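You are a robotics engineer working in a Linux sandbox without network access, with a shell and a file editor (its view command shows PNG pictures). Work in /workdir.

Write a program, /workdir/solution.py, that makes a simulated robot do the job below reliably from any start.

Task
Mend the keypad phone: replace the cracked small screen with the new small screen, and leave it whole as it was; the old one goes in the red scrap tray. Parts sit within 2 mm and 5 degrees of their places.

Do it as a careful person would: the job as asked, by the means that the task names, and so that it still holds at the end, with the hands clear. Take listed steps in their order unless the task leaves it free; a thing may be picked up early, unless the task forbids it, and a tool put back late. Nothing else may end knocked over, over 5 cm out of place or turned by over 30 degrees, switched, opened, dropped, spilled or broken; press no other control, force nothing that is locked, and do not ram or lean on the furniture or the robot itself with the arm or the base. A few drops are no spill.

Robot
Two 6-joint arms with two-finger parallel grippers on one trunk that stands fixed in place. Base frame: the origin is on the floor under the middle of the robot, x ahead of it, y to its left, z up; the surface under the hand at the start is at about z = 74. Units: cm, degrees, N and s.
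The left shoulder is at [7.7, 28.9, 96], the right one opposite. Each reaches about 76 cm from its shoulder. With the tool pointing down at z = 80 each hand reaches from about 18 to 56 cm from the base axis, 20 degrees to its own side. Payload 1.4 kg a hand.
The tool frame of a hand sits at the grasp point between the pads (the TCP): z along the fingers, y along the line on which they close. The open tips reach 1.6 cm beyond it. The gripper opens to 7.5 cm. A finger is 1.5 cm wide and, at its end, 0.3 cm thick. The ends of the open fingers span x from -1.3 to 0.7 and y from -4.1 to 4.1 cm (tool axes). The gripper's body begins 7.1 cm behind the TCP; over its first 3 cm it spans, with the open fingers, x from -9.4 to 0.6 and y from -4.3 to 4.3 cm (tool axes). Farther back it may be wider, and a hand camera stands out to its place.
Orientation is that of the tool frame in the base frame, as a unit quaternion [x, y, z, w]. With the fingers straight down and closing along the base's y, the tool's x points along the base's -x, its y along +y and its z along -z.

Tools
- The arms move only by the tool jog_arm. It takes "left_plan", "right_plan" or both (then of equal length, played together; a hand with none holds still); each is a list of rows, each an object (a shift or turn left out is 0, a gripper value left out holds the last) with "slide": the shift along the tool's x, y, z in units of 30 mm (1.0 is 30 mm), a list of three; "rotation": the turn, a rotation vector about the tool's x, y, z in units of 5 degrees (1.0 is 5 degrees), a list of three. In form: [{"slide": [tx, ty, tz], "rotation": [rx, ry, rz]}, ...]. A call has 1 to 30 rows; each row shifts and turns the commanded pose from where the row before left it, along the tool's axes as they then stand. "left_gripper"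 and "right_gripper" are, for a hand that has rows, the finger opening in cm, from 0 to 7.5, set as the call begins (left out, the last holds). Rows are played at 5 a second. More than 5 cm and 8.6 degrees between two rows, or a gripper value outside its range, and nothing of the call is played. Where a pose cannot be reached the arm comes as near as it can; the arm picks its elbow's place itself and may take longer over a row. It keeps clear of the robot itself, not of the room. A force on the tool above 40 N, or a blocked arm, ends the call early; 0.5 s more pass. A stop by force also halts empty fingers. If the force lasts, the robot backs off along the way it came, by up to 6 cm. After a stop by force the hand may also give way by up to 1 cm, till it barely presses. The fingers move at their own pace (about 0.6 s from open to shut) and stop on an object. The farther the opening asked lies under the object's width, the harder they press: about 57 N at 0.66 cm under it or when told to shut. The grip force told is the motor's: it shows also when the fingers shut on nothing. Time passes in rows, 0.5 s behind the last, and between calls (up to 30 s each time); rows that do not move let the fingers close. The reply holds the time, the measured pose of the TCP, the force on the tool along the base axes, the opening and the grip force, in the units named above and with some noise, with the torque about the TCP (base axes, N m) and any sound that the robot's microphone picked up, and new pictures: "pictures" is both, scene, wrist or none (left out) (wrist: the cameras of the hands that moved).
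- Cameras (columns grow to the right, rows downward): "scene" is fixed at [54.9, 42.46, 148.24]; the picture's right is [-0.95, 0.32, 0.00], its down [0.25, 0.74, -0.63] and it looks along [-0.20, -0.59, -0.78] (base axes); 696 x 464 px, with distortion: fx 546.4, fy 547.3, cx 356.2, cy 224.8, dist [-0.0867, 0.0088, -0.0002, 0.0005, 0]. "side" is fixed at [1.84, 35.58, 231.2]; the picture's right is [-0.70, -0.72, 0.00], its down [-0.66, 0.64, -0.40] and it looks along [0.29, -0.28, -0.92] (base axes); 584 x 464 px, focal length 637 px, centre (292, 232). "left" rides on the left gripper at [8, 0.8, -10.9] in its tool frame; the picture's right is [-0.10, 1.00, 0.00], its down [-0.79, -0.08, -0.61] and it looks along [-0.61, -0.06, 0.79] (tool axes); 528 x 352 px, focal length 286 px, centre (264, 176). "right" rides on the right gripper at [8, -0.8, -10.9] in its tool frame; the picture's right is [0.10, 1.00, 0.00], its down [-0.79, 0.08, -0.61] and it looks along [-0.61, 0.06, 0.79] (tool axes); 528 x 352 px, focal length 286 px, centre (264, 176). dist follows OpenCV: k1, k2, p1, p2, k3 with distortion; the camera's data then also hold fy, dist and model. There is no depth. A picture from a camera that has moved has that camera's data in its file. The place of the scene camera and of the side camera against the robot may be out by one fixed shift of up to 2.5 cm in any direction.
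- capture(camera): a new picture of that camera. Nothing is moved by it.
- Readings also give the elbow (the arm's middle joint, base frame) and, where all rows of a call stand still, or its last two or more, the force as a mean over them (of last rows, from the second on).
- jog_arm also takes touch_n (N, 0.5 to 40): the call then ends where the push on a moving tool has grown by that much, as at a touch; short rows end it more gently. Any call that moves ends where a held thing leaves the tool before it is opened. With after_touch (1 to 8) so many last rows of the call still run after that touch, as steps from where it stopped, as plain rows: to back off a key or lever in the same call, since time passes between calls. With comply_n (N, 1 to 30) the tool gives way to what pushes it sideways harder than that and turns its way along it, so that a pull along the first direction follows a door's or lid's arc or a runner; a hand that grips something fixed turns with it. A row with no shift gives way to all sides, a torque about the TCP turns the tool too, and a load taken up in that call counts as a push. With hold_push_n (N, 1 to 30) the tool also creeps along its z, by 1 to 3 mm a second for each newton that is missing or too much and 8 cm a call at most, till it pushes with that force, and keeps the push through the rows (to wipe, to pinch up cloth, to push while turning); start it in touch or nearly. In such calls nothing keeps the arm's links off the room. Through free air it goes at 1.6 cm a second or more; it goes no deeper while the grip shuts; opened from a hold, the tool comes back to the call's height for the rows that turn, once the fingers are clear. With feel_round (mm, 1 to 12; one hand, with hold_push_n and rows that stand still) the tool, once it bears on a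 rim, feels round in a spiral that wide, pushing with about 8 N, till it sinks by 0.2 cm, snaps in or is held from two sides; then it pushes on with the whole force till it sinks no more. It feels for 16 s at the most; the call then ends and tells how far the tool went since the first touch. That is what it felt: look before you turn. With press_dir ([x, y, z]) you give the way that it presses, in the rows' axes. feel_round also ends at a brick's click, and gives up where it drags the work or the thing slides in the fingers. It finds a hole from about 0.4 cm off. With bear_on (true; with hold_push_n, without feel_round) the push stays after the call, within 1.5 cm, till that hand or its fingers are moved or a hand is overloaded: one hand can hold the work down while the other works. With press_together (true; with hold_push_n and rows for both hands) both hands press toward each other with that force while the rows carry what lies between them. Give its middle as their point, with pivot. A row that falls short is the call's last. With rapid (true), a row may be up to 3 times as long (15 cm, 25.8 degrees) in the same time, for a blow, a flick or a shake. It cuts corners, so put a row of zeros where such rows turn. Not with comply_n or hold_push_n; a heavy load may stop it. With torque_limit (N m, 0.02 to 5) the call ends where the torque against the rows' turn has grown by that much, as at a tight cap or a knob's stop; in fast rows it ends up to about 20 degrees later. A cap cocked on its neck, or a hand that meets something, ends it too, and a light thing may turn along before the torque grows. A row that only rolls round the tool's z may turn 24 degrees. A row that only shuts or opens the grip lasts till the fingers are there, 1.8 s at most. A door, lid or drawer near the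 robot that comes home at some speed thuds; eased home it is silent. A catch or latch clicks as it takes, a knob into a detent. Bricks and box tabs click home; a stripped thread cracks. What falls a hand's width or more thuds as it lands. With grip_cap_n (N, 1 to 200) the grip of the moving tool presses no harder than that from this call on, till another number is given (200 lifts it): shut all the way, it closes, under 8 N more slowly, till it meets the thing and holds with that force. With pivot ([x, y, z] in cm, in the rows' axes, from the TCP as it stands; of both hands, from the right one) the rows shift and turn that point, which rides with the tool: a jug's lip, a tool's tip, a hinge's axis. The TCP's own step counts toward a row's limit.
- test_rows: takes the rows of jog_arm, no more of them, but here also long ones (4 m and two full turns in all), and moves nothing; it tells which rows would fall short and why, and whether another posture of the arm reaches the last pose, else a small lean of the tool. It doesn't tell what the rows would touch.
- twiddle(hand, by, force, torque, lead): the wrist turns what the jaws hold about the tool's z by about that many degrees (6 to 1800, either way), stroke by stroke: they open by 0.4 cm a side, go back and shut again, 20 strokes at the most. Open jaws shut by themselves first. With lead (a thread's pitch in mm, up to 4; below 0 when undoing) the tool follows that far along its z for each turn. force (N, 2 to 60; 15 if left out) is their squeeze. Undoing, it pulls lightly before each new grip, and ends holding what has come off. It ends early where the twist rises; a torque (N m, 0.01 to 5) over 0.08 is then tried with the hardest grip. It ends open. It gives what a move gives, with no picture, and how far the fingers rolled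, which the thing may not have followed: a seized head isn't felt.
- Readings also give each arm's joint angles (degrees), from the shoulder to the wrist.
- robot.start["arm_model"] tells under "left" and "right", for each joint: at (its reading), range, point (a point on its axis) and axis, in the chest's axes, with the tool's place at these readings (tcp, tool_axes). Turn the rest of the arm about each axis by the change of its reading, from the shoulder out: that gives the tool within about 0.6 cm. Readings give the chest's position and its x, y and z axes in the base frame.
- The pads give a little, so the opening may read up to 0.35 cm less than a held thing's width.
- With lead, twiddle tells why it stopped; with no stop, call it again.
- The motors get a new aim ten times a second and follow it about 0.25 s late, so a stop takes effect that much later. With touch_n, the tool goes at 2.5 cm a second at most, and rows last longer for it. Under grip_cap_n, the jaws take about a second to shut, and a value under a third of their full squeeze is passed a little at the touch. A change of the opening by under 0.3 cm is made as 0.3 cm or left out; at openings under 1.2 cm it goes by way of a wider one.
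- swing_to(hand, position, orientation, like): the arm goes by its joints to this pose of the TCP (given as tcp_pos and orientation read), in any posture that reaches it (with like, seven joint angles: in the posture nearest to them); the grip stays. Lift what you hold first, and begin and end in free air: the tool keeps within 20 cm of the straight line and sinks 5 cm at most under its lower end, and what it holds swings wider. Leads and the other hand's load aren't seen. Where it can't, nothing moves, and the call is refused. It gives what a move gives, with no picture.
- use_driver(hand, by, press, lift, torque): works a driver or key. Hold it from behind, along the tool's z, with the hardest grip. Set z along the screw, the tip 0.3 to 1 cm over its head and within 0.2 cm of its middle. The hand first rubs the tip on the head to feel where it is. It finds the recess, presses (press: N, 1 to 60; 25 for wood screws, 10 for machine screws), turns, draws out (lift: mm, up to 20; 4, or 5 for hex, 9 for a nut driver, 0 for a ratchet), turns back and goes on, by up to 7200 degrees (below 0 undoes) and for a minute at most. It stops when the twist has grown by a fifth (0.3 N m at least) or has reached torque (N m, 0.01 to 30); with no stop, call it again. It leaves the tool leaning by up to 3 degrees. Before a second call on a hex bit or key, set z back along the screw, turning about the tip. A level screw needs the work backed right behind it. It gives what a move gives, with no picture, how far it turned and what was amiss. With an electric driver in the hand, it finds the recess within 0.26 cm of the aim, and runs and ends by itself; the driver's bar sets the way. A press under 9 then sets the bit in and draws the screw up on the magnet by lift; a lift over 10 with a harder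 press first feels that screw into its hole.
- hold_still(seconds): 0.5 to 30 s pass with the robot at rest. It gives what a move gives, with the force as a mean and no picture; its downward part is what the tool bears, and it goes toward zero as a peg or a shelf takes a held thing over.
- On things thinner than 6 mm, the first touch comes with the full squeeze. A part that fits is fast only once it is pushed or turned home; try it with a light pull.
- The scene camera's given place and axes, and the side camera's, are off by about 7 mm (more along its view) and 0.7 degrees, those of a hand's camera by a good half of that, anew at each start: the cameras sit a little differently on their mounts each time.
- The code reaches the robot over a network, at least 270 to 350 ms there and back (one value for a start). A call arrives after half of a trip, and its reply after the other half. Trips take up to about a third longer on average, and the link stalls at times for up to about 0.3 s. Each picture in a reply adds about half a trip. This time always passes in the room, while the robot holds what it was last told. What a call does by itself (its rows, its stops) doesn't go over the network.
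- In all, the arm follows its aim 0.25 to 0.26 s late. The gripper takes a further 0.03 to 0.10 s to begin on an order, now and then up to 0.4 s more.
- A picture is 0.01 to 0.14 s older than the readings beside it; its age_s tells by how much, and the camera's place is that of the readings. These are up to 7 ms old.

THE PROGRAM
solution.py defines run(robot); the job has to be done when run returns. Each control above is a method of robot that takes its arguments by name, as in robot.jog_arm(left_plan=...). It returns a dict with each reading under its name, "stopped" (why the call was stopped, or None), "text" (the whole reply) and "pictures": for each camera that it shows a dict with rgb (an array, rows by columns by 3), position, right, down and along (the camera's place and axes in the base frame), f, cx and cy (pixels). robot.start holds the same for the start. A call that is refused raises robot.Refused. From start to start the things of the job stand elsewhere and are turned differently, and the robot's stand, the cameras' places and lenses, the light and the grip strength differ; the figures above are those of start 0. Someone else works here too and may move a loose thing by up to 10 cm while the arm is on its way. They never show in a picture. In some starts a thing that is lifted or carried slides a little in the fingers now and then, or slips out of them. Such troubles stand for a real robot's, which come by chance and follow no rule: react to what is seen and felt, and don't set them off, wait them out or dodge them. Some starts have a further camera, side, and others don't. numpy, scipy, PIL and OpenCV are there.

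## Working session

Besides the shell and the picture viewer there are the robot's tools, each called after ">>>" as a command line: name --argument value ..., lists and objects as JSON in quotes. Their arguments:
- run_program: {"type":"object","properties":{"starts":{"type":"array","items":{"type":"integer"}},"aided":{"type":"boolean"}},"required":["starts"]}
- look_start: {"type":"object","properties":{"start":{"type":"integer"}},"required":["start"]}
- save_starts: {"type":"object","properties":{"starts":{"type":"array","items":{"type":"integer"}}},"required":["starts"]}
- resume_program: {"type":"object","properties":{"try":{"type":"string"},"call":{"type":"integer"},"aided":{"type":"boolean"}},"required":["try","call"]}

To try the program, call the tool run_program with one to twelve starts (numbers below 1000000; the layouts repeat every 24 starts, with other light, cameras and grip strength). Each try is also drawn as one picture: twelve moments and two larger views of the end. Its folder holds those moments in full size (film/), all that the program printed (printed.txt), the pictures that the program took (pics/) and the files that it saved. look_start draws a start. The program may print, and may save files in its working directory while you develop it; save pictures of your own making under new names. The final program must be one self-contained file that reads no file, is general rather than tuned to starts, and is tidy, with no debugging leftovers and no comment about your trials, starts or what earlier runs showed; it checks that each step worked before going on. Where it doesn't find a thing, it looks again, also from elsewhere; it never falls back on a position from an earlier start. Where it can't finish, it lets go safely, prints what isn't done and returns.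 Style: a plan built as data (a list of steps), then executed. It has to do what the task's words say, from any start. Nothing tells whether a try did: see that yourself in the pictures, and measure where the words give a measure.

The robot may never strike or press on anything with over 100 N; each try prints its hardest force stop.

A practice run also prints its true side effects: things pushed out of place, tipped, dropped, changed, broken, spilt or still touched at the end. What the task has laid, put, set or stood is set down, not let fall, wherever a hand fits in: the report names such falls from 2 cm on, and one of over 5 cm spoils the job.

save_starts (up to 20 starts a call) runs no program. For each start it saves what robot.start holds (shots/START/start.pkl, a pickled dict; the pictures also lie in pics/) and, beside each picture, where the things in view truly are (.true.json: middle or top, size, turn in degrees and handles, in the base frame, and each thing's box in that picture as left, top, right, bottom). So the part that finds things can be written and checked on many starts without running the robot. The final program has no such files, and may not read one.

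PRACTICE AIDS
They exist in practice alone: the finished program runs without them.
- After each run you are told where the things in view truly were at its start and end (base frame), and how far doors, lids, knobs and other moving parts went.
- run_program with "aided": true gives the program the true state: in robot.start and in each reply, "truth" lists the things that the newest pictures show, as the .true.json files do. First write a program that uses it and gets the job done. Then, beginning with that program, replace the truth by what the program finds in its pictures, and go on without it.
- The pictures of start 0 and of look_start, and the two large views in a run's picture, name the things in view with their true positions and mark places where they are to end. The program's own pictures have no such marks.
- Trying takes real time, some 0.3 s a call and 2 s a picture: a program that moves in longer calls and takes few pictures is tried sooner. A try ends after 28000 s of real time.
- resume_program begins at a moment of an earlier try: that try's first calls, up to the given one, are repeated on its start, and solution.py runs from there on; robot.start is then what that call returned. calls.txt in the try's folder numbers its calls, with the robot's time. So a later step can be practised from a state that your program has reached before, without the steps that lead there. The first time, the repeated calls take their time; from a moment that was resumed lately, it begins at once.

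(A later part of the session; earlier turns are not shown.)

```bash
cd /workdir && cat src/a_geom.py src/c_hand.py src/d_models.py
```

```text
"""Replace the cracked screen of a keypad phone; PLAN, at the end, lists the steps.

Each thing is found by its colours in a hand camera's picture, and measured by fitting an outline model to its edges.
The arms' readings are too rough for this work, so every grip and every insertion is lined up by sight.
"""

from contextlib import suppress

import cv2
import numpy as np
from numpy.linalg import inv, norm
from scipy.ndimage import gaussian_filter1d
from scipy.spatial.transform import Rotation

# ---------------------------------------------------------------- geometry (cm, degrees)


def turn(axis, degrees):
    return Rotation.from_euler(axis, degrees, degrees=True).as_matrix()


def pose(p=(0, 0, 0), R=np.eye(3)):
    T = np.eye(4)
    T[:3, :3], T[:3, 3] = R, p
    return T


def flat(x, y, z, yaw=0.0):
    """A level pose."""
    return pose((x, y, z), turn("z", yaw))


def up(height):
    return pose((0, 0, height))


def yaw_of(T):
    return np.degrees(np.arctan2(T[1, 0], T[0, 0]))


def tilt_of(T):
    return np.degrees(np.arccos(min(T[2, 2], 1.0)))


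def levelled(T, z):
    return flat(T[0, 3], T[1, 3], z, yaw_of(T))


def apply(T, points):
    return points @ T[:3, :3].T + T[:3, 3]


def to_pose(v):
    """The pose of a shift and a rotation vector."""
    return pose(v[:3], Rotation.from_rotvec(v[3:], degrees=True).as_matrix())


def to_vector(T):
    return np.r_[T[:3, 3], Rotation.from_matrix(T[:3, :3]).as_rotvec(degrees=True)]


def spread(*sigmas):
    return np.diag(np.square(sigmas))


class Chain:
    """Forward and inverse kinematics of one arm, from the robot's own arm model."""

    def __init__(self, start, side):
        model = start["arm_model"][side]
        used = norm(model["axis"], axis=1) > 0.5
        chest = pose(start["chest position"], Rotation.from_matrix(np.transpose(start["chest axes"])).as_matrix())
        axes = np.array(model["axis"])[used] @ chest[:3, :3].T
        self.axes = axes / norm(axes, axis=1, keepdims=True)
        self.points = apply(chest, np.array(model["point"])[used])
        self.home, self.limits = np.array(model["at"])[used], np.array(model["range"])[used]
        self.tool = chest @ pose(model["tcp"], Rotation.from_matrix(np.transpose(model["tool_axes"])).as_matrix())

    def forward(self, q, about=None):
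        """The tool pose, and the joints' effect on the point `about` (the TCP if left out)."""
        T, axes, points = np.eye(4), [], []
        turns = Rotation.from_rotvec(self.axes * (q - self.home)[:, None], degrees=True).as_matrix()
        for axis, point, R in zip(self.axes, self.points, turns):
            axes.append(T[:3, :3] @ axis)
            points.append(apply(T, point))
            T = T @ pose(point - R @ point, R)
        T = T @ self.tool
        arms = (T[:3, 3] if about is None else about) - np.array(points)
        return T, np.vstack([np.radians(np.cross(axes, arms)).T, np.transpose(axes)])

    def inverse(self, goal, q):
        """Joint angles for a tool pose, found from q on; None if there are none."""
        for _ in range(50):
            T, J = self.forward(q)
            error = np.r_[goal[:3, 3] - T[:3, 3], to_vector(goal @ inv(T))[3:]]
            if np.abs(error).max() < 1e-3:
                return q
            step = np.linalg.solve(J.T @ J + 1e-5 * np.eye(6), J.T @ error)
            q = q + step * min(1.0, 15 / np.abs(step).max())
            q[2] = max(q[2], 16.0)
        return None


# ---------------------------------------------------------------- one arm with its camera

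# The corners of one finger's outline and of the palm behind it, in the tool's frame with the gripper shut.
FINGER = [(0.513, 1.359, -2.6), (0.513, 0.739, -1.124), (0.513, 0.261, 1.543),
          (0.513, -0.012, 1.543), (-0.779, -0.015, 1.543), (-3.767, 0.107, -2.0)]
PALM = [(-3.0, 0.1, -7.0), (0.5, 4.5, -7.0), (0.5, 3.2, -5.2)]
PITCH = 23.0
# The "tip" frame lies between the fingertips' lowest corners. It is level, with x ahead, when the
# tool leans outward by PITCH, which is what lets the arms reach the phone with a bent elbow.
TIP = pose((FINGER[3][0], 0, FINGER[3][2]), (turn("y", -PITCH) @ np.diag([-1.0, 1.0, -1.0])).T)
CAMERA_BACK = np.array([12.0, 0, -11.0])  # in the tool's frame
# What has to be kept clear of the robot itself.
BODY_CORNER = 16.5, 86.0  # the camera stays ahead of this x or over this z,
SHOULDER_RADIUS = 7.5  # and this far from the shoulder;
NEAREST = 21.5  # the TCP stays ahead of this x
OPEN, FULL_SQUEEZE = 7.5, 200
STILL = {"slide": [0, 0, 0]}


def jaw(corners, side, width):
    """These corners on one of the two jaws, at this opening."""
    return (np.array(corners) + [0, width / 2, 0]) * [1, side, 1]


def fingers_model(width):
    model = Model(pitch=0.1)
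    for side in (-1, 1):
        corners = jaw(FINGER, side, width)
        outwards = (0, side, 0), (0, side, 0), (1, 0, 0), (0, -side, 0), (0, -side, 0)
        for a, b, outward, spare in zip(corners, corners[1:], outwards, (0.08, 0.1, 0.4, 0.18, 0.05)):
            model.line(a + spare * (b - a), b - spare * (b - a), outward, DARK)
    return model


class Trouble(Exception):
    """An action did not have the result that it should have had."""


class Hand:
    """Moves a hand by true poses. Its readings are corrected by a Kalman filter over six joint
    errors and a shift of the base, which learns from the things that the hand's camera sees."""

    def __init__(self, robot, side):
        self.robot, self.side, self.chain = robot, side, Chain(robot.start, side)
        self.sign = 1 if side == "left" else -1
        self.q = self.chain.home
        self.errors, self.doubt = np.zeros(9), spread(2, 2, 3, 3, 1.2, 1.2, 2.5, 2.5, 0.3)
        self.note(robot.start)
        self.command = self.read
        self.calibrate(View(robot.start["pictures"][side]))

    def calibrate(self, view):
        """Find where the camera truly sits, from the fingers in its picture."""
        model, stated = fingers_model(self.width), inv(view.stated) @ self.read
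        T = stated.copy()
        T[:3, 3] = view.scan(model, stated, 22, scales=(0.94, 0.97, 1, 1.03, 1.06))[:3, 3]
        doubt = spread(0.5, 0.5, 0.5, 0.15, 0.15, 0.15)
        T = view.refine(model, T, stated, doubt, reaches=(10, 8, 6, 4, 3, 2, 2))[0]
        self.mount, self.stated_tool = inv(T), stated

    def note(self, reply):
        """Take over a reply's readings. The joints' errors grow less certain as they move."""
        side = self.side
        self.reply, self.width = reply, reply[side + "_width"]
        self.read = pose(reply[side + "_tcp_pos"], Rotation.from_quat(reply[side + "_orientation"]).as_matrix())
        q = self.chain.inverse(self.read, self.q)
        if q is not None:
            travel = np.abs(q - self.q)
            slack = np.minimum(travel, [0.12, 0.04, 0.04, 0.04, 0.06, 0.06]) + 0.01 * travel + 0.01
            self.doubt, self.q = self.doubt + spread(*slack, 0, 0, 0), q

    def tool(self):
        return pose(self.errors[6:]) @ self.chain.forward(self.q + self.errors[:6])[0]

    def tip(self):
        return self.tool() @ TIP

    def camera(self):
        return self.tool() @ self.mount

    def joints_for(self, tip):
        """The joint readings at which the tip has this pose; None if the arm cannot take it with ease."""
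        q = self.chain.inverse(pose(-self.errors[6:]) @ tip @ inv(TIP), self.q + self.errors[:6])
        if q is None:
            return None
        q, (low, high) = q - self.errors[:6], self.chain.limits.T
        tool = self.chain.forward(q)[0]
        camera = apply(tool, CAMERA_BACK)
        clear = (tool[0, 3] > NEAREST and (camera[::2] > BODY_CORNER).any()
                 and norm(camera - self.chain.points[0]) > SHOULDER_RADIUS)
        return q if clear and 20 < q[2] < 165 and ((low + 2 < q) & (q < high - 2)).all() else None

    def ease(self, *tips):
        """The least elbow bend over these poses; 0 if one is out of reach."""
        return min(0 if q is None else q[2] for q in map(self.joints_for, tips))

    def bearing(self, place):
        """The direction of a place from the shoulder."""
        x, y = place[:2, 3] - self.errors[6:8] - self.chain.points[0, :2]
        return np.degrees(np.arctan2(y, x))

    def viewpoint(self, place, height):
        """A pose from which this place shows above the fingers in the picture; None if there is none.
        A place close to the robot is seen more steeply, and a distant one from farther back."""
        centre = flat(*place[:3, 3], np.clip(self.bearing(place), -50, 50))
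        poses = (centre @ pose(R=turn("y", lean)) @ flat(4.1 - 0.9 * height - back, 0, height)
                 for lean, back in ((0, 0), (18, 0), (32, 0), (0, 3), (0, 6), (0, 9)))
        return next((T for T in poses if self.ease(T) > 40), None)

    def rows_to(self, tip, step):
        """Rows from the commanded pose to this one. They start and end gently, or the soft arm would swing."""
        goal = self.chain.forward(self.joints_for(tip))[0]
        shift, swing = goal[:3, 3] - self.command[:3, 3], to_vector(inv(self.command) @ goal)[3:]
        count = int(np.ceil(max(norm(shift) / step, norm(swing) / 5, 1e-6)))
        marks, rows = (1 - np.cos(np.linspace(0, np.pi, count + 1))) / 2, []
        for done, share in zip(marks, np.diff(marks)):
            axes = self.command[:3, :3] @ Rotation.from_rotvec(swing * done, degrees=True).as_matrix()
            rows.append({"slide": list(axes.T @ shift * share / 3), "rotation": list(swing * share / 5)})
        self.command = goal
        return rows

    def play(self, rows, grip=None, **options):
        """Play rows; tells why they ended early, if they did."""
        if grip is not None:
            options[self.side + "_gripper"] = float(grip)
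        for first in range(0, len(rows), 30):
            try:
                self.note(self.robot.jog_arm(**{self.side + "_plan": rows[first:first + 30]}, **options))
                ended = self.reply["stopped"] or "out of reach" in self.reply["text"] and "out of reach"
            except self.robot.Refused as refusal:
                ended = str(refusal)
            if ended or "hold_push_n" in options:
                self.command = self.read
            if ended:
                return ended
        return None

    def go(self, *tips, step=2.0, pressing=False, **options):
        """Move the tip through these poses, by about `step` a row. In free air, the arm's
        falling short of its command is learnt and made up for in the next move."""
        if not self.ease(*tips):
            raise Trouble(f"the {self.side} hand cannot reach there")
        ended = self.play([row for tip in tips for row in self.rows_to(tip, step)], **options)
        short = to_vector(inv(self.command) @ self.read)
        if not pressing:
            self.command = self.command @ to_pose(short * (0.4 if norm(short[:3]) < 0.5 else 1.0))
        if ended and "robot's body" in self.reply["text"]:  # step away, or the next move would be cut short too
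            self.play([{"slide": list(self.read[:3, :3].T @ (1.0, 0, 0.3))}])
            self.command = self.read
        if ended and not ("touch_n" in options and "as was asked" in ended):
            raise Trouble(f"the {self.side} hand was stopped: {ended}")

    def travel(self, tip, height, **options):
        """Go to a pose with the tip no lower than `height` while it moves across."""
        self.go(*(up(height - T[2, 3]) @ T for T in (self.tip(), tip) if T[2, 3] < height), tip, **options)

    def grip(self, width, **options):
        self.play([STILL] * (7 if width == 0 else 3), grip=width, **options)

    def look(self):
        """A picture taken with the arm at rest, and with the gripper masked out."""
        for _ in range(4):
            view = View(self.robot.capture(camera=self.side)["pictures"][self.side])
            if norm((view.stated @ self.stated_tool - self.read)[:3, 3]) < 0.15:
                break
            self.play([STILL] * 3)
        for side in (-1, 1):
            corners = apply(inv(self.mount), jaw(FINGER + PALM, side, self.width))
            cv2.fillPoly(view.masked, [view.pixels(corners).round().astype(np.int32)], 1)
        view.masked[int(view.pixels(apply(inv(self.mount), np.array([0.5, 0, -5.5])))[1]):] = 1
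        view.masked = cv2.dilate(view.masked, np.ones((7, 7), np.uint8))
        return view

    def sight(self, view, model, place, doubt, others, scan):
        """Fit a thing that is believed to lie at `place`. Returns its new place and the share of
        its edges that were met; a good fit also corrects the readings."""
        J = np.c_[self.chain.forward(self.q + self.errors[:6], place[:3, 3] - self.errors[6:])[1], np.eye(6, 3)]
        effect = -np.vstack([place[:3, :3].T @ J[:3], place[:3, :3].T @ J[3:]])
        total = effect @ self.doubt @ effect.T + doubt
        expected = inv(self.camera()) @ place
        T, left, share = view.refine(model, expected, expected, total, others)
        if share < SURE_FIT:
            guesses = [expected @ flat(lengthwise, 0, 0) for lengthwise in (-0.4, 0.4)]
            guesses.append(view.scan(model, expected, *scan, others=others))
            searched = max((view.refine(model, guess, expected, total, others) for guess in guesses), key=quality)
            if quality(searched) > share + 0.1 * (share > GOOD_FIT):
                T, left, share = searched
        if share > GOOD_FIT:
            gain = self.doubt @ effect.T @ inv(total)
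            self.errors = self.errors + gain @ to_vector(inv(expected) @ T)
            self.doubt = self.doubt - gain @ (total - left) @ gain.T
        return self.camera() @ T, share


# ---------------------------------------------------------------- what the things look like
# Each model has its origin under its middle and its x axis toward the phone's screen end.

WHITE, STEEL, BLACK, BRASS, ORANGE = (215, 215, 210), (150, 150, 145), (42, 42, 44), (130, 98, 22), (220, 162, 90)
COVER_BLUE, TRAY_RED, GOOD_GLASS, CRACKED_GLASS = (48, 64, 120), (172, 62, 56), (70, 103, 128), (68, 72, 80)


def span(half):
    return -half, half


def both_sides(xs, near, far):
    return (xs, (near, far)), (xs, (-far, -near))


def clamp_model():
    """The clamp with the phone's body and board in it."""
    model = Model().box(span(8.5), span(4.5), (0, 1.31), -GREEN, foot="", corner=1.0)
    for xs in (-6.69, -5.7), (5.7, 6.69):
        model.box(xs, span(1.78), (1.31, 2.27), YELLOW, corner=0.2)
    model.box((-8.5, -6.7), span(0.5), (1.3, 2.2))
    model.box(span(5.6), span(2.4), (1.8, 2.4), DARK, top="rl", foot="", corner=0.8)
    model.hole(span(5.27), span(2.06), (2.51, 2.57), GREEN, foot="nrl", corner=0.2)
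    model.rect((0.5, 1.05), span(0.82), 2.5, RED, "nrl", corner=0.1)
    for ys in (-1.8, -1.02), (1.02, 1.8):
        model.rect((0.38, 0.5), ys, 2.5, -GREEN, "n", corner=0.1)
    model.patch((108, 108, 110), 1.3, *both_sides(span(8), 3.0, 4.3)).patch(BRASS, 2.0, ((-6.8, -5.8), span(1.7)))
    return model.patch(MAT, 0.6, *both_sides(span(8), 5.0, 5.8))


def tray_model():
    model = Model(pitch=0.4).box(span(6.5), span(6), (0, 1.1), RED, foot="", corner=1.2)
    model.rect(span(6.35), span(5.84), 0, RED, corner=1.2, kind=FOOT)
    model.outward[:, 2] = -0.15  # the walls flare
    return model.patch(TRAY_RED, 0.8, (span(6.2), span(5.7))).patch(MAT, 0.8, *both_sides(span(6), 6.4, 7.2))


def screen_model(glass):
    model = Model(pitch=0.12).box(span(2.05), span(1.6), (0, 0.48)).rect(span(2.07), span(1.6), 0.48, LIGHT, "nrl")
    model.rect((-1.4, 1.86), span(1.42), 0.48, DARK).rect((-2.0, -1.56), span(0.78), 0.48, YELLOW, corner=0.1)
    model.patch(glass, 0.48, ((-1.2, 1.7), span(1.25))).patch(ORANGE, 0.48, ((-2.0, -1.56), span(0.7)))
    return model.patch(WHITE, 0.48, *both_sides((-2.05, -1.45), 0.9, 1.55))


def keypad_model():
    top = 0.54
    model = Model().box(span(2.4), span(1.8), (0, 0.3)).box(span(2.07), span(1.56), (0, top))
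    model.rect(span(2.06), span(1.56), top, LIGHT, "nrl").patch(WHITE, top, ((-2, 0.9), span(1.5)))
    for side, cue, colour in (1, GREEN, (65, 150, 85)), (-1, RED, (185, 55, 50)):
        key = (0.935, 1.47), sorted((side * 0.53, side * 1.56))
        model.rect(*key, top, cue, "nf").patch(colour, top, key)
        model.line((-1.95, side * 0.527, top), (0.85, side * 0.527, top), (0, 1, 0), DARK, GROOVE)
    for x in -1.337, -0.585, 0.167:
        model.line((x, -1.4, top), (x, 1.4, top), (1, 0, 0), DARK, GROOVE)
    return model


def carrier_model():
    """The steel carrier, with the keys' contact domes on a white sheet in a black frame."""
    model = Model().box(span(5.45), span(2.15), (0, 0.57)).rect((0.3, 4.88), span(1.46), 0.57, DARK, "f")
    model.rect((0, 5.27), span(2.045), 0.57, LIGHT - GREEN, "frl", kind=TOP)
    model.rect((-5.05, -0.11), span(1.98), 0.73, DARK, "frl").hole((-4.96, -0.22), span(1.845), (0.57, 0.73), LIGHT)
    model.line((-5.18, -1.8, 0.57), (-5.18, 1.8, 0.57), (1, 0, 0), LIGHT, GROOVE)
    for x in np.linspace(-4.3, -0.88, 5):
        for y in -1.05, 0, 1.05:
            model.rect(np.add(x, span(0.245)), np.add(y, span(0.245)), 0.57, DARK)
    model.patch(STEEL, 0.57, *both_sides((0.2, 5.1), 1.5, 2.0)).patch(BLACK, 0.7, *both_sides((-5, -0.3), 1.7, 2.0))
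    return model.patch(WHITE, 0.6, ((-4.5, -0.7), span(1.4)))


def cover_model():
    model = Model().box(span(5.6), span(2.395), (0, 1.1), BLUE, corner=0.8, bevel=0.16)
    model.rect((0.885, 4.52), span(1.503), 1.1, -BLUE).rect((-4.755, -0.48), span(1.612), 1.1, -BLUE, "nrl")
    model.patch(COVER_BLUE, 1.1, *both_sides(span(5.2), 1.7, 2.3))
    model.patch(COVER_BLUE, 1.1, *((xs, span(2)) for xs in ((-5.5, -4.8), (-0.4, 0.8), (4.6, 5.5))))
    for gap in [((-4.5, -1.2), span(1.2))], [((1.2, 4.0), span(1.2))], both_sides(span(5), 3.0, 3.6):
        model.patch(COVER_BLUE, 1.1, *gap, absent=True)
    return model
```

```bash
cd /workdir && cat src/b_vision.py; cat dev/spy.py dev/drop.py dev/nearlay.py
```

```text
# ---------------------------------------------------------------- fitting outline models to pictures

TABLE = 74.0
CELL = 0.25
BENCH = np.stack(np.meshgrid(np.arange(20, 66, CELL), np.arange(-48, 48, CELL), [0.0], indexing="ij"), -1)[:, :, 0]
MAT = np.array([115.0, 145.0, 125.0])
LIGHT = np.array([1.0, 1.0, 1.0]) / 3
BLUE = np.array([-0.5, -0.5, 1.0])
YELLOW = np.array([0.5, 0.3, -0.8])
GREEN = np.array([-0.6, 1.0, -0.4])
RED = np.array([1.0, -0.5, -0.5])
DARK = -LIGHT
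MARK, TOP, FOOT, GROOVE = range(4)


def likeness(rgb, colour):
    """How like this colour the pixels are (0 to 1), with leeway for light and shade."""
    r, g, b = np.moveaxis(np.log((rgb + 20) / np.float32(np.add(colour, 20))), -1, 0)
    leeway = 0.07 + 0.15 * np.ptp(np.log(np.add(colour, 20)))
    return np.exp(-0.5 * (((r - g) ** 2 + (b - g) ** 2) / leeway ** 2 + ((r + g + b) / 1.4) ** 2))


def quality(match):
    """How good a fit or a search's hit is, from 0 to 1."""
    return match[-1]


def column(index):
    return property(lambda model: model.rows[:, index])


class Model:
    """A thing as coloured patches, boxes that hide what lies behind, and edges across which a colour cue drops."""

    # One row for each edge point: its place, directions and cue; its edge's kind, bevel, blur bias, box and number.
    at, along, outward, cue = (column(slice(first, first + 3)) for first in (0, 3, 6, 9))
    kind, bevel, bias, owner, edge = map(column, range(12, 17))

    def __init__(self, pitch=0.2):
        self.pitch, self.patches, self.boxes, self.rows = pitch, [], np.zeros((0, 2, 3)), np.zeros((0, 17))

    def patch(self, colour, z, *rects, absent=False):
        self.patches.append((colour, absent, z, rects))
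        return self

    def line(self, a, b, outward, cue, kind=MARK, bevel=0.0):
        a, b = np.array(a, float), np.array(b, float)
        count = max(2, round(norm(b - a) / self.pitch))
        shared = np.r_[(b - a) / norm(b - a), outward, cue, kind, bevel, 0, len(self.boxes) - 1, len(self.rows)]
        self.rows = np.vstack([self.rows, [np.r_[a + (b - a) * (k + 0.5) / count, shared] for k in range(count)]])
        return self

    def add(self, other, at, edges=True):
        """Set another model at a point of this one; without its edges it only hides."""
        if edges:
            self.rows = np.vstack([self.rows, other.rows + np.r_[at, np.zeros(12), len(self.boxes), len(self.rows)]])
        self.boxes = np.vstack([self.boxes, other.boxes + at])
        return self

    def rect(self, xs, ys, z, cue, sides="nfrl", corner=0.15, kind=MARK, bevel=0.0):
        """The near, far, right and left edges of a level rectangle."""
        (x0, x1), (y0, y1), b, c = xs, ys, bevel, corner
        ends = {"n": ((x0 + b, y0 + c), (x0 + b, y1 - c), (-1, 0, 0)),
                "f": ((x1 - b, y0 + c), (x1 - b, y1 - c), (1, 0, 0)),
                "r": ((x0 + c, y0 + b), (x1 - c, y0 + b), (0, -1, 0)),
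                "l": ((x0 + c, y1 - b), (x1 - c, y1 - b), (0, 1, 0))}
        for side in sides:
            start, end, outward = ends[side]
            self.line((*start, z - b), (*end, z - b), outward, cue, kind, b)
        return self

    def box(self, xs, ys, zs, cue=None, top="nfrl", foot="nfrl", corner=0.15, bevel=0.0):
        """A box; with a cue, its top and foot edges count wherever they form its outline."""
        self.boxes = np.vstack([self.boxes, [np.transpose([xs, ys, zs])]])
        if cue is not None:
            self.rect(xs, ys, zs[1], cue, top, corner, TOP, bevel).rect(xs, ys, zs[0], cue, foot, corner, FOOT)
        return self

    def hole(self, xs, ys, zs, cue, top="nfrl", foot="nfrl", corner=0.15):
        """A recess or window; the cue is that of what shows through it."""
        first = len(self.rows)
        self.rect(xs, ys, zs[1], cue, top, corner, TOP).rect(xs, ys, zs[0], cue, foot, corner, FOOT)
        self.rows[first:, 6:12] *= -1
        return self

    def extent(self):
        """Half the length and half the width."""
        return np.abs(self.boxes[..., :2]).max((0, 1))

    def outline(self, eye):
        """Edge points as seen from the eye, their outward normals, and which of them form an edge."""
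        normal = np.cross(self.along, self.at - eye)
        normal *= (np.sign((normal * self.outward).sum(1)) / norm(normal, axis=1))[:, None]
        facing = ((eye - self.at) * self.outward).sum(1) > 0
        return self.at + normal * self.bevel[:, None], normal, self.kind != np.where(facing, TOP, FOOT)

    def hides(self, eye, points, owner=None):
        rays = points - eye + 1e-9
        spans = (self.boxes[None] - eye) / rays[:, None, None, :]
        enter, leave = spans.min(2).max(2), spans.max(2).min(2)
        hit = (enter < leave) & (leave > 0) & (enter < 1 - 0.12 / norm(rays, axis=1, keepdims=True))
        if owner is not None:
            hit &= owner[:, None] != np.arange(len(self.boxes))
        return hit.any(1)


class View:
    """One picture, colour-balanced on the bench mat. Poses here are in the camera's frame."""

    def __init__(self, picture):
        rgb = picture["rgb"].astype(np.float32)
        r, g, b = np.moveaxis(rgb, 2, 0)
        mat = (g > np.maximum(r, b)) & (g > 0.54 * (r + b)) & (g > 50)
        gain = np.float32(MAT / np.median(rgb[mat], axis=0) if mat.mean() > 0.02 else np.ones(3))
        glare = np.clip((rgb - 205) / 50, 0, 1)  # an overexposed channel is truly brighter than it reads
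        self.rgb, self.soft = rgb * gain, cv2.GaussianBlur(rgb * (gain + glare * (gain.max() - gain)), (0, 0), 0.6)
        self.f, self.centre = picture["f"], np.array([picture["cx"], picture["cy"]]) - 0.5
        axes = np.transpose([picture["right"], picture["down"], picture["along"]])
        self.stated = pose(picture["position"], Rotation.from_matrix(axes).as_matrix())
        self.masked = np.zeros(rgb.shape[:2], np.uint8)

    def pixels(self, points):
        return points[..., :2] / points[..., 2:] * self.f + self.centre

    def frames(self, points):
        """Which of these points lie within the picture."""
        px = self.pixels(points)
        return (points[:, 2] > 3) & (px > 4).all(1) & (px < np.array(self.masked.shape[::-1]) - 5).all(1)

    def from_above(self, camera, colour, z, unseen, absent=False):
        """How like (or unlike) this colour each cell of the bench looks, taken to lie at height z."""
        like = np.where(self.masked, unseen, np.abs(absent - likeness(self.soft, colour))).astype(np.float32)
        seen = apply(inv(camera), BENCH + (0, 0, z))
        px = np.where(seen[..., 2:] > 3, self.pixels(seen), -9).astype(np.float32)
        return cv2.remap(like, px, None, cv2.INTER_LINEAR, borderValue=unseen)

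    def search(self, camera, model, z, allowed=True):
        """The level pose at height z where the model's patches match best, and how well (0 to 1)."""
        maps = []
        for colour, absent, height, rects in model.patches:
            like = self.from_above(camera, colour, z + height, 0.1, absent) * allowed
            thin = np.ptp(rects, axis=2).min() < 0.58
            maps.append(cv2.dilate(like, np.ones((3, 3))) if thin else like)
        half = int(norm(model.extent()) / CELL) + 6
        cells = np.moveaxis(np.mgrid[-half:half + 1, -half:half + 1], 0, -1) * CELL
        best = None, 0.0
        for yaw in range(-90, 90, 6):
            x, y = np.moveaxis(cells @ turn("z", yaw)[:2, :2], -1, 0)
            score = 1.0
            for like, (*_, rects) in zip(maps, model.patches):
                inside = np.any([(x0 <= x) & (x <= x1) & (y0 <= y) & (y <= y1) for (x0, x1), (y0, y1) in rects], 0)
                score = score * np.maximum(cv2.filter2D(like, -1, inside / inside.sum()), 0.01) ** (1 / len(maps))
            if score.max() > best[1]:
                best = flat(*BENCH[np.unravel_index(score.argmax(), score.shape)][:2], z, yaw), score.max()
        return best

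    def edges(self, model, T, others=()):
        """The model's edge points in plain sight: indices, places, pixels and pixel normals."""
        eye = inv(T)[:3, 3]
        points, normal, used = model.outline(eye)
        seen = apply(T, points)
        px, i = self.pixels(seen), np.flatnonzero(used & self.frames(seen))
        free = self.masked[tuple(px[i, ::-1].round().astype(int).T)] == 0
        for aside in (-2.5, 2.5):
            near = points[i] + normal[i] * aside * seen[i, 2:] / self.f
            free &= ~model.hides(eye, near, model.owner[i])
            for other, To in others:
                free &= ~other.hides(inv(To)[:3, 3], apply(inv(To) @ T, near))
        i = i[free]
        along = self.pixels(apply(T, points[i] + 0.01 * model.along[i])) - px[i]
        across = np.c_[-along[:, 1], along[:, 0]] / norm(along, axis=1, keepdims=True)
        across *= np.sign(((self.pixels(apply(T, points[i] + 0.01 * normal[i])) - px[i]) * across).sum(1))[:, None]
        return i, points[i], px[i], across

    def offsets(self, model, i, px, across, reach):
        """How far along each normal the picture has its edge, and whether it has one."""
        steps = np.arange(-reach - 3, reach + 3.01, 0.5)
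        grid = px[:, None] + steps[None, :, None] * across[:, None]
        along = np.c_[across[:, 1], -across[:, 0]][:, None]
        colours = sum(cv2.remap(self.rgb, (grid + k * along).astype(np.float32), None, cv2.INTER_LINEAR,
                                borderMode=cv2.BORDER_REPLICATE) for k in (-1, 0, 1)) / 3
        profile = np.einsum("nmc,nc->nm", colours, model.cue[i])
        drop = np.where((model.kind[i] == GROOVE)[:, None], -4 * gaussian_filter1d(profile, 1.8, axis=1, order=2),
                        -2 * gaussian_filter1d(profile, 1.4, axis=1, order=1))
        a, b, c, steps = drop[:, 5:-7], drop[:, 6:-6], drop[:, 7:-5], steps[6:-6]
        merit = np.where((b >= a) & (b > c) & (b > 1.5), b, 0) * np.exp(-(steps / reach) ** 2)
        best = np.arange(len(i)), merit.argmax(1)
        a, b, c = a[best], b[best], c[best]
        return steps[best[1]] + 0.25 * (a - c) / np.minimum(a - 2 * b + c, -1e-6) - model.bias[i], merit[best] > 0

    def learn(self, model, T):
        """From a thing at a known pose, learn how far this camera's blur shifts each of its edges."""
        i, _, px, across = self.edges(model, T)
        offset, found = self.offsets(model, i, px, across, 2)
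        for edge in np.unique(model.edge[i]):
            its = model.edge[i] == edge
            if found[its].sum() >= max(3, 0.7 * its.sum()):
                model.bias[model.edge == edge] += np.median(offset[its & found])

    def slopes(self, T, points, across):
        """Pixel motion along the normals for a small move of the model in its own axes."""
        seen = apply(T, points)
        shift = np.c_[across, -(across * seen[:, :2]).sum(1) / seen[:, 2]] * (self.f / seen[:, 2:]) @ T[:3, :3]
        return np.c_[shift, np.radians(np.cross(points, shift))]

    def refine(self, model, T, expected, doubt, others=(), reaches=(6, 4, 3, 2, 2)):
        """Pull the model from T onto the picture's edges: pose, its covariance, share of edges met."""
        prior = inv(doubt)
        for reach in reaches:
            i, points, px, across = self.edges(model, T, others)
            if len(i) < 12:
                return expected, doubt, 0.0
            offset, found = self.offsets(model, i, px, across, reach)
            goal = (px * across).sum(1) + offset
            for k in range(5):
                miss = goal - (self.pixels(apply(T, points)) * across).sum(1)
                J = self.slopes(T, points, across)
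                weighted = J.T * (found / (1 + (miss / max(0.7, 0.8 * reach * 0.7 ** k)) ** 2) ** 2)
                H = weighted @ J + prior
                T = T @ to_pose(np.linalg.solve(H, weighted @ miss - prior @ to_vector(inv(expected) @ T)))
        met, lengthwise = found & (np.abs(miss) < 0.8), np.abs(model.along[i, 0]) > 0.5
        return T, inv(H), min(met[group].mean() for group in (lengthwise, ~lengthwise) if group.sum() >= 6)

    def scan(self, model, T, shift, turns=((0, 0, 0),), scales=(1,), others=()):
        """The pose near T whose edges lie best on the picture's, by sliding them over it."""
        smooth = cv2.GaussianBlur(self.rgb, (0, 0), 1.8)
        slope = np.dstack([cv2.Sobel(smooth, -1, 1, 0), cv2.Sobel(smooth, -1, 0, 1)]) / 8
        slope = np.pad(slope * (self.masked == 0)[..., None], ((shift, shift), (shift, shift), (0, 0)))
        best, result = 0.0, T
        for angles in turns:
            for scale in scales:
                guess = T @ pose(R=turn("xyz", angles))
                guess[:3, 3] *= scale
                i, _, px, across = self.edges(model, guess, others)
                some = np.flatnonzero(model.kind[i] != GROOVE)[::2]
                if len(some) < 8:
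                    continue
                score = 0.0
                for (x, y), normal, cue in zip(px[some].round().astype(int), across[some], model.cue[i[some]]):
                    window = slope[y:y + 2 * shift + 1:2, x:x + 2 * shift + 1:2]
                    score += np.clip(-window @ np.outer(normal, cue).ravel() / 4, -0.3, 1) / len(some)
                if score.max() > best:
                    y, x = np.unravel_index(score.argmax(), score.shape)
                    ray = np.r_[(px.mean(0) - self.centre) / self.f, 1]
                    swing = Rotation.align_vectors([ray + np.r_[2 * x - shift, 2 * y - shift, 0] / self.f], [ray])[0]
                    best, result = score.max(), pose(R=swing.as_matrix()) @ guess
        return result



import pickle, sys, traceback, zlib
np.set_printoptions(precision=2, suppress=True, linewidth=200)
LOG, OUT, JOB = [], [], []
def say(*a): OUT.append('#%d ' % len(LOG) + ' '.join(str(x) for x in a))
class Spy:
    def __init__(s, robot): s.r = robot; s.start = robot.start; s.Refused = robot.Refused
    def __getattr__(s, name):
        def f(**kw):
            r = getattr(s.r, name)(**kw)
            LOG.append(dict(call=name, kw=kw, r=r, tag='', st={h.side: dict(errors=h.errors.copy(), mount=h.mount.copy(), command=h.command.copy(), q=h.q.copy(), width=h.width) for h in JOB[0].hands}, fits=[]))
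            extra = [t for t in r['text'].split('\n') if not t.startswith(('left_', 'right_', 'chest', 'clock', 'stops so')) and 'joints allow' not in t]
            if extra and name != 'capture': say('   TEXT', [e[:90] for e in extra], r.get(('left' if 'left_plan' in kw else 'right') + '_force'))
            return r
        return f
def true_of(name):
    key = {'cover': 'blue phone cover', 'carrier': 'steel carrier', 'new screen': 'new small', 'cracked screen': 'cracked', 'keypad': 'keypad', 'phone': 'phone clamp', 'scrap tray': 'red scrap'}[name]
    for t in LOG[-1]['r'].get('truth', []):
        if 'centre' in t and (t['name'] == key or key != 'keypad' and t['name'].startswith(key)): return 'true %s %s %s' % (t['centre'], t['yaw'] + 90, t['tilt'])
    return ''
def wrap(cls, name, before=None, after=None):
    f = getattr(cls, name)
    def g(s, *a, **k):
        if before: before(s, *a, **k)
        r = f(s, *a, **k)
        if after: after(s, r, *a, **k)
        return r
    setattr(cls, name, g)
def nm(a): return [getattr(x, 'name', getattr(x, 'side', x if isinstance(x, str) else '')) for x in a]
for n in ('pick', 'set_down', 'insert', 'find', 'recover', 'snap_shut', 'fit', 'scrap', 'put_aside'):
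    if hasattr(Job, n): wrap(Job, n, before=lambda s, *a, n=n, **k: say('==', n, *nm(a), *[x for x in a if isinstance(x, Exception)]))
SH = [0]
def _ref(v, r, model, T, *a, **k):
    SH[0] = r[2]
    if LOG: LOG[-1]["fits"].append(dict(T=r[0], share=r[2], made=made(model), others=[(made(m), t) for m, t in (a[2] if len(a) > 2 else k.get("others", ()))]))
def made(m, at=(0, 0, 0), e=True):
    for t in JOB[0].things:
        if t.model is m: return [(t.name, tuple(at), e)]
    return [x for o, a, f in m.made for x in made(o, np.add(at, a), e and f)]
wrap(Model, 'add', before=lambda m, o, at, edges=True: m.__dict__.setdefault('made', []).append((o, at, edges)))
wrap(View, 'refine', after=_ref)
def _see(j, ok, h, v, t, *a, **k):
    txt = 'tip %s' % to_vector(inv(t.place @ t.grip) @ h.tip()) if isinstance(t, Part) else ''
    if isinstance(t, Part) and (t.seated or a[0] is NEAR_SEAT): txt += ' seat %s' % to_vector(inv(t.home()) @ t.place)
    elif t is not j.clamp or a[0] is not JUST_SEEN: txt += ' at %s' % to_vector(t.place)
    for p in j.parts.values():
        if p.seated and (p is t.top() or p.riders and t.top() in p.riders) and t is j.clamp and abs(h.width - p.width - 1.1) < .2: txt += ' tip/%s %s' % (p.name, to_vector(inv(p.home() @ p.grip) @ h.tip())[:3])
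        if p.holder and t is j.clamp: txt += ' %s %s F %s' % (p.name, to_vector(inv(p.home()) @ h.tip() @ p.held), h.reply[h.side + '_force'])
    say('see', t.name, '%.2f' % SH[0], txt, true_of(t.name) if t is not j.clamp else '')
wrap(Job, 'fits', after=_see)
wrap(Job, 'see_held', after=lambda j, r, h, p: say('held', p.name, '%.2f' % SH[0], 'NONE' if r is None else '', to_vector(p.held @ p.grip), 'w', h.width, true_of(p.name)))
wrap(Job, 'spot_in', after=lambda j, r, h, v, t: say('spot', h.side, t.name, None if r is None else to_vector(r)[[0, 1, 2, 5]]))
wrap(Job, 'free_spot', after=lambda j, r, *a: say('free', r[:2, 3]))
wrap(Job, '__init__', before=lambda j, r: JOB.append(j))
wrap(Hand, 'calibrate', after=lambda h, r, v: say('calibrate', h.side, '%.2f' % SH[0]))
wrap(Hand, 'grip', after=lambda h, r, w, **k: w == 0 and say('grip', h.width, h.reply[h.side + '_grasp_force']))
wrap(Trouble, '__init__', before=lambda t, m: say('!!TROUBLE', m))
plain_run = run
def run(robot):
    try:
        plain_run(Spy(robot))
    except Exception:
        say(traceback.format_exc()); print('CRASH', traceback.format_exc()[-200:])
    finally:
        open('trace.txt', 'w').write('\n'.join(OUT) + '\n')
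        for l in LOG:
            for p in l['r'].get('pictures', {}).values(): p['rgb'] = cv2.imencode('.png', p['rgb'])[1]
        pickle.dump(LOG, open('log.pkl', 'wb'))
wrap(Job, 'identify', after=lambda j, r, h, v, t, f: say('identify', t.name, r, 'need', f))
wrap(View, 'frames', after=lambda v, r, p: sys._getframe(2).f_code.co_name == 'identify' and say('  framed %.2f' % r.mean()))
# dev only: lets the carrier fall on the way, to exercise the recovery
RNG = []
plain_carry = Job.carry
SEEN = []
def carry(j, hand, part, goal):
    if not RNG:
        RNG.append(np.random.default_rng(zlib.crc32(hand.robot.start['pictures']['left']['rgb'].tobytes()) + SALT))
        RNG.append(1 + RNG[0].integers(2))
    if part.name == 'carrier':
        SEEN.append(1)
        if len(SEEN) == RNG[1]:
            tip, here = goal @ inv(part.held), hand.tip()
            f = RNG[0].uniform(0.2, 0.8)
            height = TABLE + BOARD + part.clearance + (tip - goal)[2, 3]
            def at(f):
                T = here @ to_pose(f * to_vector(inv(here) @ tip)); T[2, 3] = height
                return T
            hand.travel(at(f), height)
            try: hand.go(at(f + 0.35), step=2.5, grip=part.width + 0.8)
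            except Trouble: pass
            hand.play([STILL] * 5, grip=0)
            say('INJECTED DROP', part.name, len(SEEN), '%.2f' % f, hand.width)
            print('injected drop', len(SEEN), '%.2f' % f)
            raise Trouble('dropped')
    return plain_carry(j, hand, part, goal)
Job.carry = carry
SALT = 0
# dev only: after a part has been laid aside, the hand moves it close to the robot and forgets that it did
plain_aside = Job.put_aside
MOVED = {}
def put_aside(j, name):
    plain_aside(j, name)
    hand = j.worker
    rng = np.random.default_rng(zlib.crc32(hand.robot.start['pictures']['left']['rgb'].tobytes()))
    which = ('cover', 'carrier')[rng.integers(2)]
    if name == which and name not in MOVED:
        MOVED[name] = 1
        part = j.parts[name]
        was = part.place.copy()
        grip = part.grip @ pose(R=turn('y', 30))
        for x in np.arange(25.0 + rng.random() * 2, 33, 0.5):
            spot = flat(x, was[1, 3] + rng.uniform(-3, 3), TABLE, rng.uniform(-15, 15))
            if hand.ease(spot @ grip, up(3.5) @ spot @ grip): break
        say('STAGE', name, 'from', was[:2, 3], 'to', spot[:2, 3])
        print('staged', name, spot[:2, 3].round(1))
        j.pick(hand, part, grip)
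        j.set_down(hand, part, spot)
        part.place = was
Job.put_aside = put_aside
PLAN[:] = [(t, put_aside if s is plain_aside else s, *a) for t, s, *a in PLAN]
```

```bash
cd /workdir && for s in 8 12 13; do echo "== $s"; cat runs/045_start$s/printed.txt; wc -l runs/045_start$s/trace.txt; done
```

```text
== 8
injected drop 1 0.64
take the carrier off with the keypad on it: dropped
The phone is mended.
356 runs/045_start8/trace.txt
== 12
injected drop 1 0.77
take the carrier off with the keypad on it: dropped
The phone is mended.
168 runs/045_start12/trace.txt
== 13
take the cover off: the cover does not come free
injected drop 1 0.37
take the carrier off with the keypad on it: dropped
The phone is mended.
241 runs/045_start13/trace.txt
```

```bash
cd /workdir && head -60 runs/045_start13/trace.txt | cut -c1-220
```

```text
#0 calibrate left 0.83
#0 calibrate right 0.96
#0 == find phone left
#3 spot left phone [51.75 -5.5  74.    0.  ]
#5 spot left phone [52. -7. 74.  0.]
#5 see phone 0.90  at [51.54 -6.93 74.02  0.01 -0.    0.08] 
#5   framed 0.99
#5 identify phone True need 0.8
#5 == find new screen left
#7 spot left new screen [53.   18.75 74.   24.  ]
#9 spot left new screen [52.5 18.5 74.  24. ]
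#9 see new screen 1.00 tip [ -0.43   1.04   6.02  -0.4    0.19 -39.39] at [52.14 18.65 74.63  0.64  0.13 25.44] true [51.3, 19.2, 75.3] 25.0 0
#9   framed 1.00
#9 see new screen 1.00 tip [ -0.45   1.01   6.06   0.09   0.3  -39.28] at [52.16 18.64 74.64  0.   -0.   25.36] true [51.3, 19.2, 75.3] 25.0 0
#9 identify new screen True need 0.8
#9 == find phone right
#12 spot right phone [52.25 -4.25 74.    6.  ]
#14 spot right phone [52.25 -4.25 74.    6.  ]
#14 see phone 0.90  at [51.2  -4.49 74.09 -0.13  0.02  2.78] 
#14   framed 0.97
#14 identify phone True need 0.8
#14 == find scrap tray right
#16 spot right scrap tray [ 51.5 -25.5  74.  -18. ]
#18 spot right scrap tray [ 50.75 -25.75  74.   -18.  ]
#18 see scrap tray 1.00  at [ 50.52 -25.82  74.    -0.01   0.   -16.59] true [49.8, -26.9, 74.5] -19.0 0
#18   framed 0.81
#18 identify scrap tray True need 0.8
#20 free [ 35.75 -14.  ]
#20 == pick right cover 
#24 see phone 1.00  at [51.3  -4.51 74.09 -0.13  0.02  2.54] tip/cover [-0.31  0.14  3.32] 
#26 see phone 0.99  tip/cover [-0.05  0.2   1.25] 
#28 see phone 1.00  tip/cover [-0.08 -0.1   0.02] 
#29 grip 4.67 50.0
#35 !!TROUBLE the cover does not come free
#37 free [ 35.75 -14.  ]
#37 == pick right cover 
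#39 see phone 1.00  at [50.32 -4.85 74.09 -0.13  0.01  2.7 ] tip/cover [0.82 0.23 3.51] 
#41 see phone 0.99  tip/cover [-0.12 -0.13  1.02] 
#43 see phone 1.00  tip/cover [0.1  0.05 0.29] 
#45 see phone 1.00  tip/cover [-0.01  0.06  0.04] 
#46 grip 4.67 50.0
#47    TEXT ['heard: pop'] [-1.0, -0.6, -1.5]
#48 held cover 0.99  [-0.04 -0.01 -0.   -0.03  0.13  0.05] w 4.67 true [50.1, -6.4, 78.6] 0.0 0
#48 == set_down right cover 
#52 held cover 1.00  [-0.03 -0.01  0.   -0.01  0.14  0.09] w 4.67 true [35.3, -15.0, 75.8] -3.0 0
#53    TEXT ['stopped in row 9 (right hand): the force on the tool changed by as much as was asked; the '] [0.6, 0.6, 0.5]
#54 held cover 1.00  [-0.01 -0.01 -0.    0.02  0.47  0.1 ] w 4.67 true [35.4, -15.1, 74.5] -3.0 0
#59 see cover 1.00 tip [ 0.02 -0.01  3.43  0.09 -0.33 -0.14] at [ 35.91 -13.95  74.01  -0.     0.    -0.37] true [35.4, -15.1, 74.5] -3.0 0
#61 free [35.  -5.5]
#61 == pick right carrier 
#63 see phone 0.97  at [50.32 -4.91 74.09 -0.13  0.01  2.61] tip/carrier [-0.17  0.03  3.51] 
#65 see phone 0.95  tip/carrier [-0.03  0.12  1.27] 
#67 see phone 0.97  tip/carrier [-0.11  0.11  0.  ] 
#68 grip 3.94 50.3
#70 held carrier 0.97  [ 0.09 -0.01  0.01  0.19 -0.14  0.01] w 3.94 true [50.0, -6.5, 78.0] 0.0 0
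#70 == set_down right carrier 
#73 INJECTED DROP carrier 1 0.37 0.0
#73 !!TROUBLE dropped
#74 == find keypad right
#76 spot right keypad [38.  -6.5 76.5 12. ]
```

```bash
cd /workdir && grep -nE "==|TROUBLE|INJECT|free" runs/045_start8/trace.txt | cut -c1-200; echo; grep -nE "==|TROUBLE|INJECT|free" runs/045_start12/trace.txt | cut -c1-200
```

```text
3:#0 == find phone left
9:#5 == find new screen left
16:#9 == find phone right
22:#14 == find scrap tray right
28:#20 free [ 36.   -14.25]
29:#20 == pick right cover 
36:#29 == set_down right cover 
41:#40 free [36.  -6.5]
42:#40 == pick right carrier 
48:#49 == set_down right carrier 
49:#52 INJECTED DROP carrier 1 0.64 0.0
50:#52 !!TROUBLE dropped
51:#53 == find keypad right
57:#57 == put_aside keypad
58:#59 free [ 36.75 -21.25]
59:#59 == pick right keypad 
65:#68 == set_down right keypad 
70:#77 == find carrier right
129:#123 free [35.  1.]
130:#123 == pick right carrier 
131:#123 == find carrier right
193:#176 == set_down right carrier 
198:#185 == put_aside keypad
199:#185 == pick right cracked screen 
208:#198 == set_down right cracked screen 
213:#207 == put_aside keypad
214:#210 free [36.  -5.5]
215:#210 == pick left new screen 
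221:#219 == set_down left new screen 
226:#228 == pick right new screen 
227:#228 == find new screen right
239:#242 == insert right new screen
266:#271 == put_aside keypad
267:#271 == pick right carrier 
274:#282 == insert right carrier
293:#303 == put_aside keypad
294:#303 == pick right keypad 
301:#314 == insert right keypad
315:#329 !!TROUBLE the right hand was stopped: stopped in row 2 (right hand): the held thing left the tool; the commanded pose is now the measured one
318:#331 == pick right cover 
324:#340 == insert right cover
335:#353 == fit cover
343:#365 == find scrap tray right
349:#369 == find cracked screen right
356:#373 == scrap old

3:#0 == find phone left
9:#5 == find new screen left
16:#11 == find phone right
22:#18 == find scrap tray right
28:#22 == find phone left
34:#29 free [36. 14.]
35:#29 == pick left cover 
42:#38 == set_down left cover 
47:#49 free [34.5  -9.75]
48:#49 == pick left carrier 
55:#60 == set_down left carrier 
56:#61 !!TROUBLE the left hand cannot reach there
57:#62 INJECTED DROP carrier 1 0.77 3.94
58:#62 !!TROUBLE dropped
59:#63 free [34.75  6.75]
60:#63 == set_down left carrier 
65:#72 == find scrap tray left
71:#76 == pick left cracked screen 
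79:#87 == set_down left cracked screen 
84:#96 == pick left new screen 
90:#105 == insert left new screen
101:#118 == pick left carrier 
107:#127 == insert left carrier
124:#148 == pick left cover 
130:#157 == insert left cover
147:#176 == fit cover
155:#188 == find scrap tray left
161:#192 == find cracked screen left
168:#196 == scrap old
```

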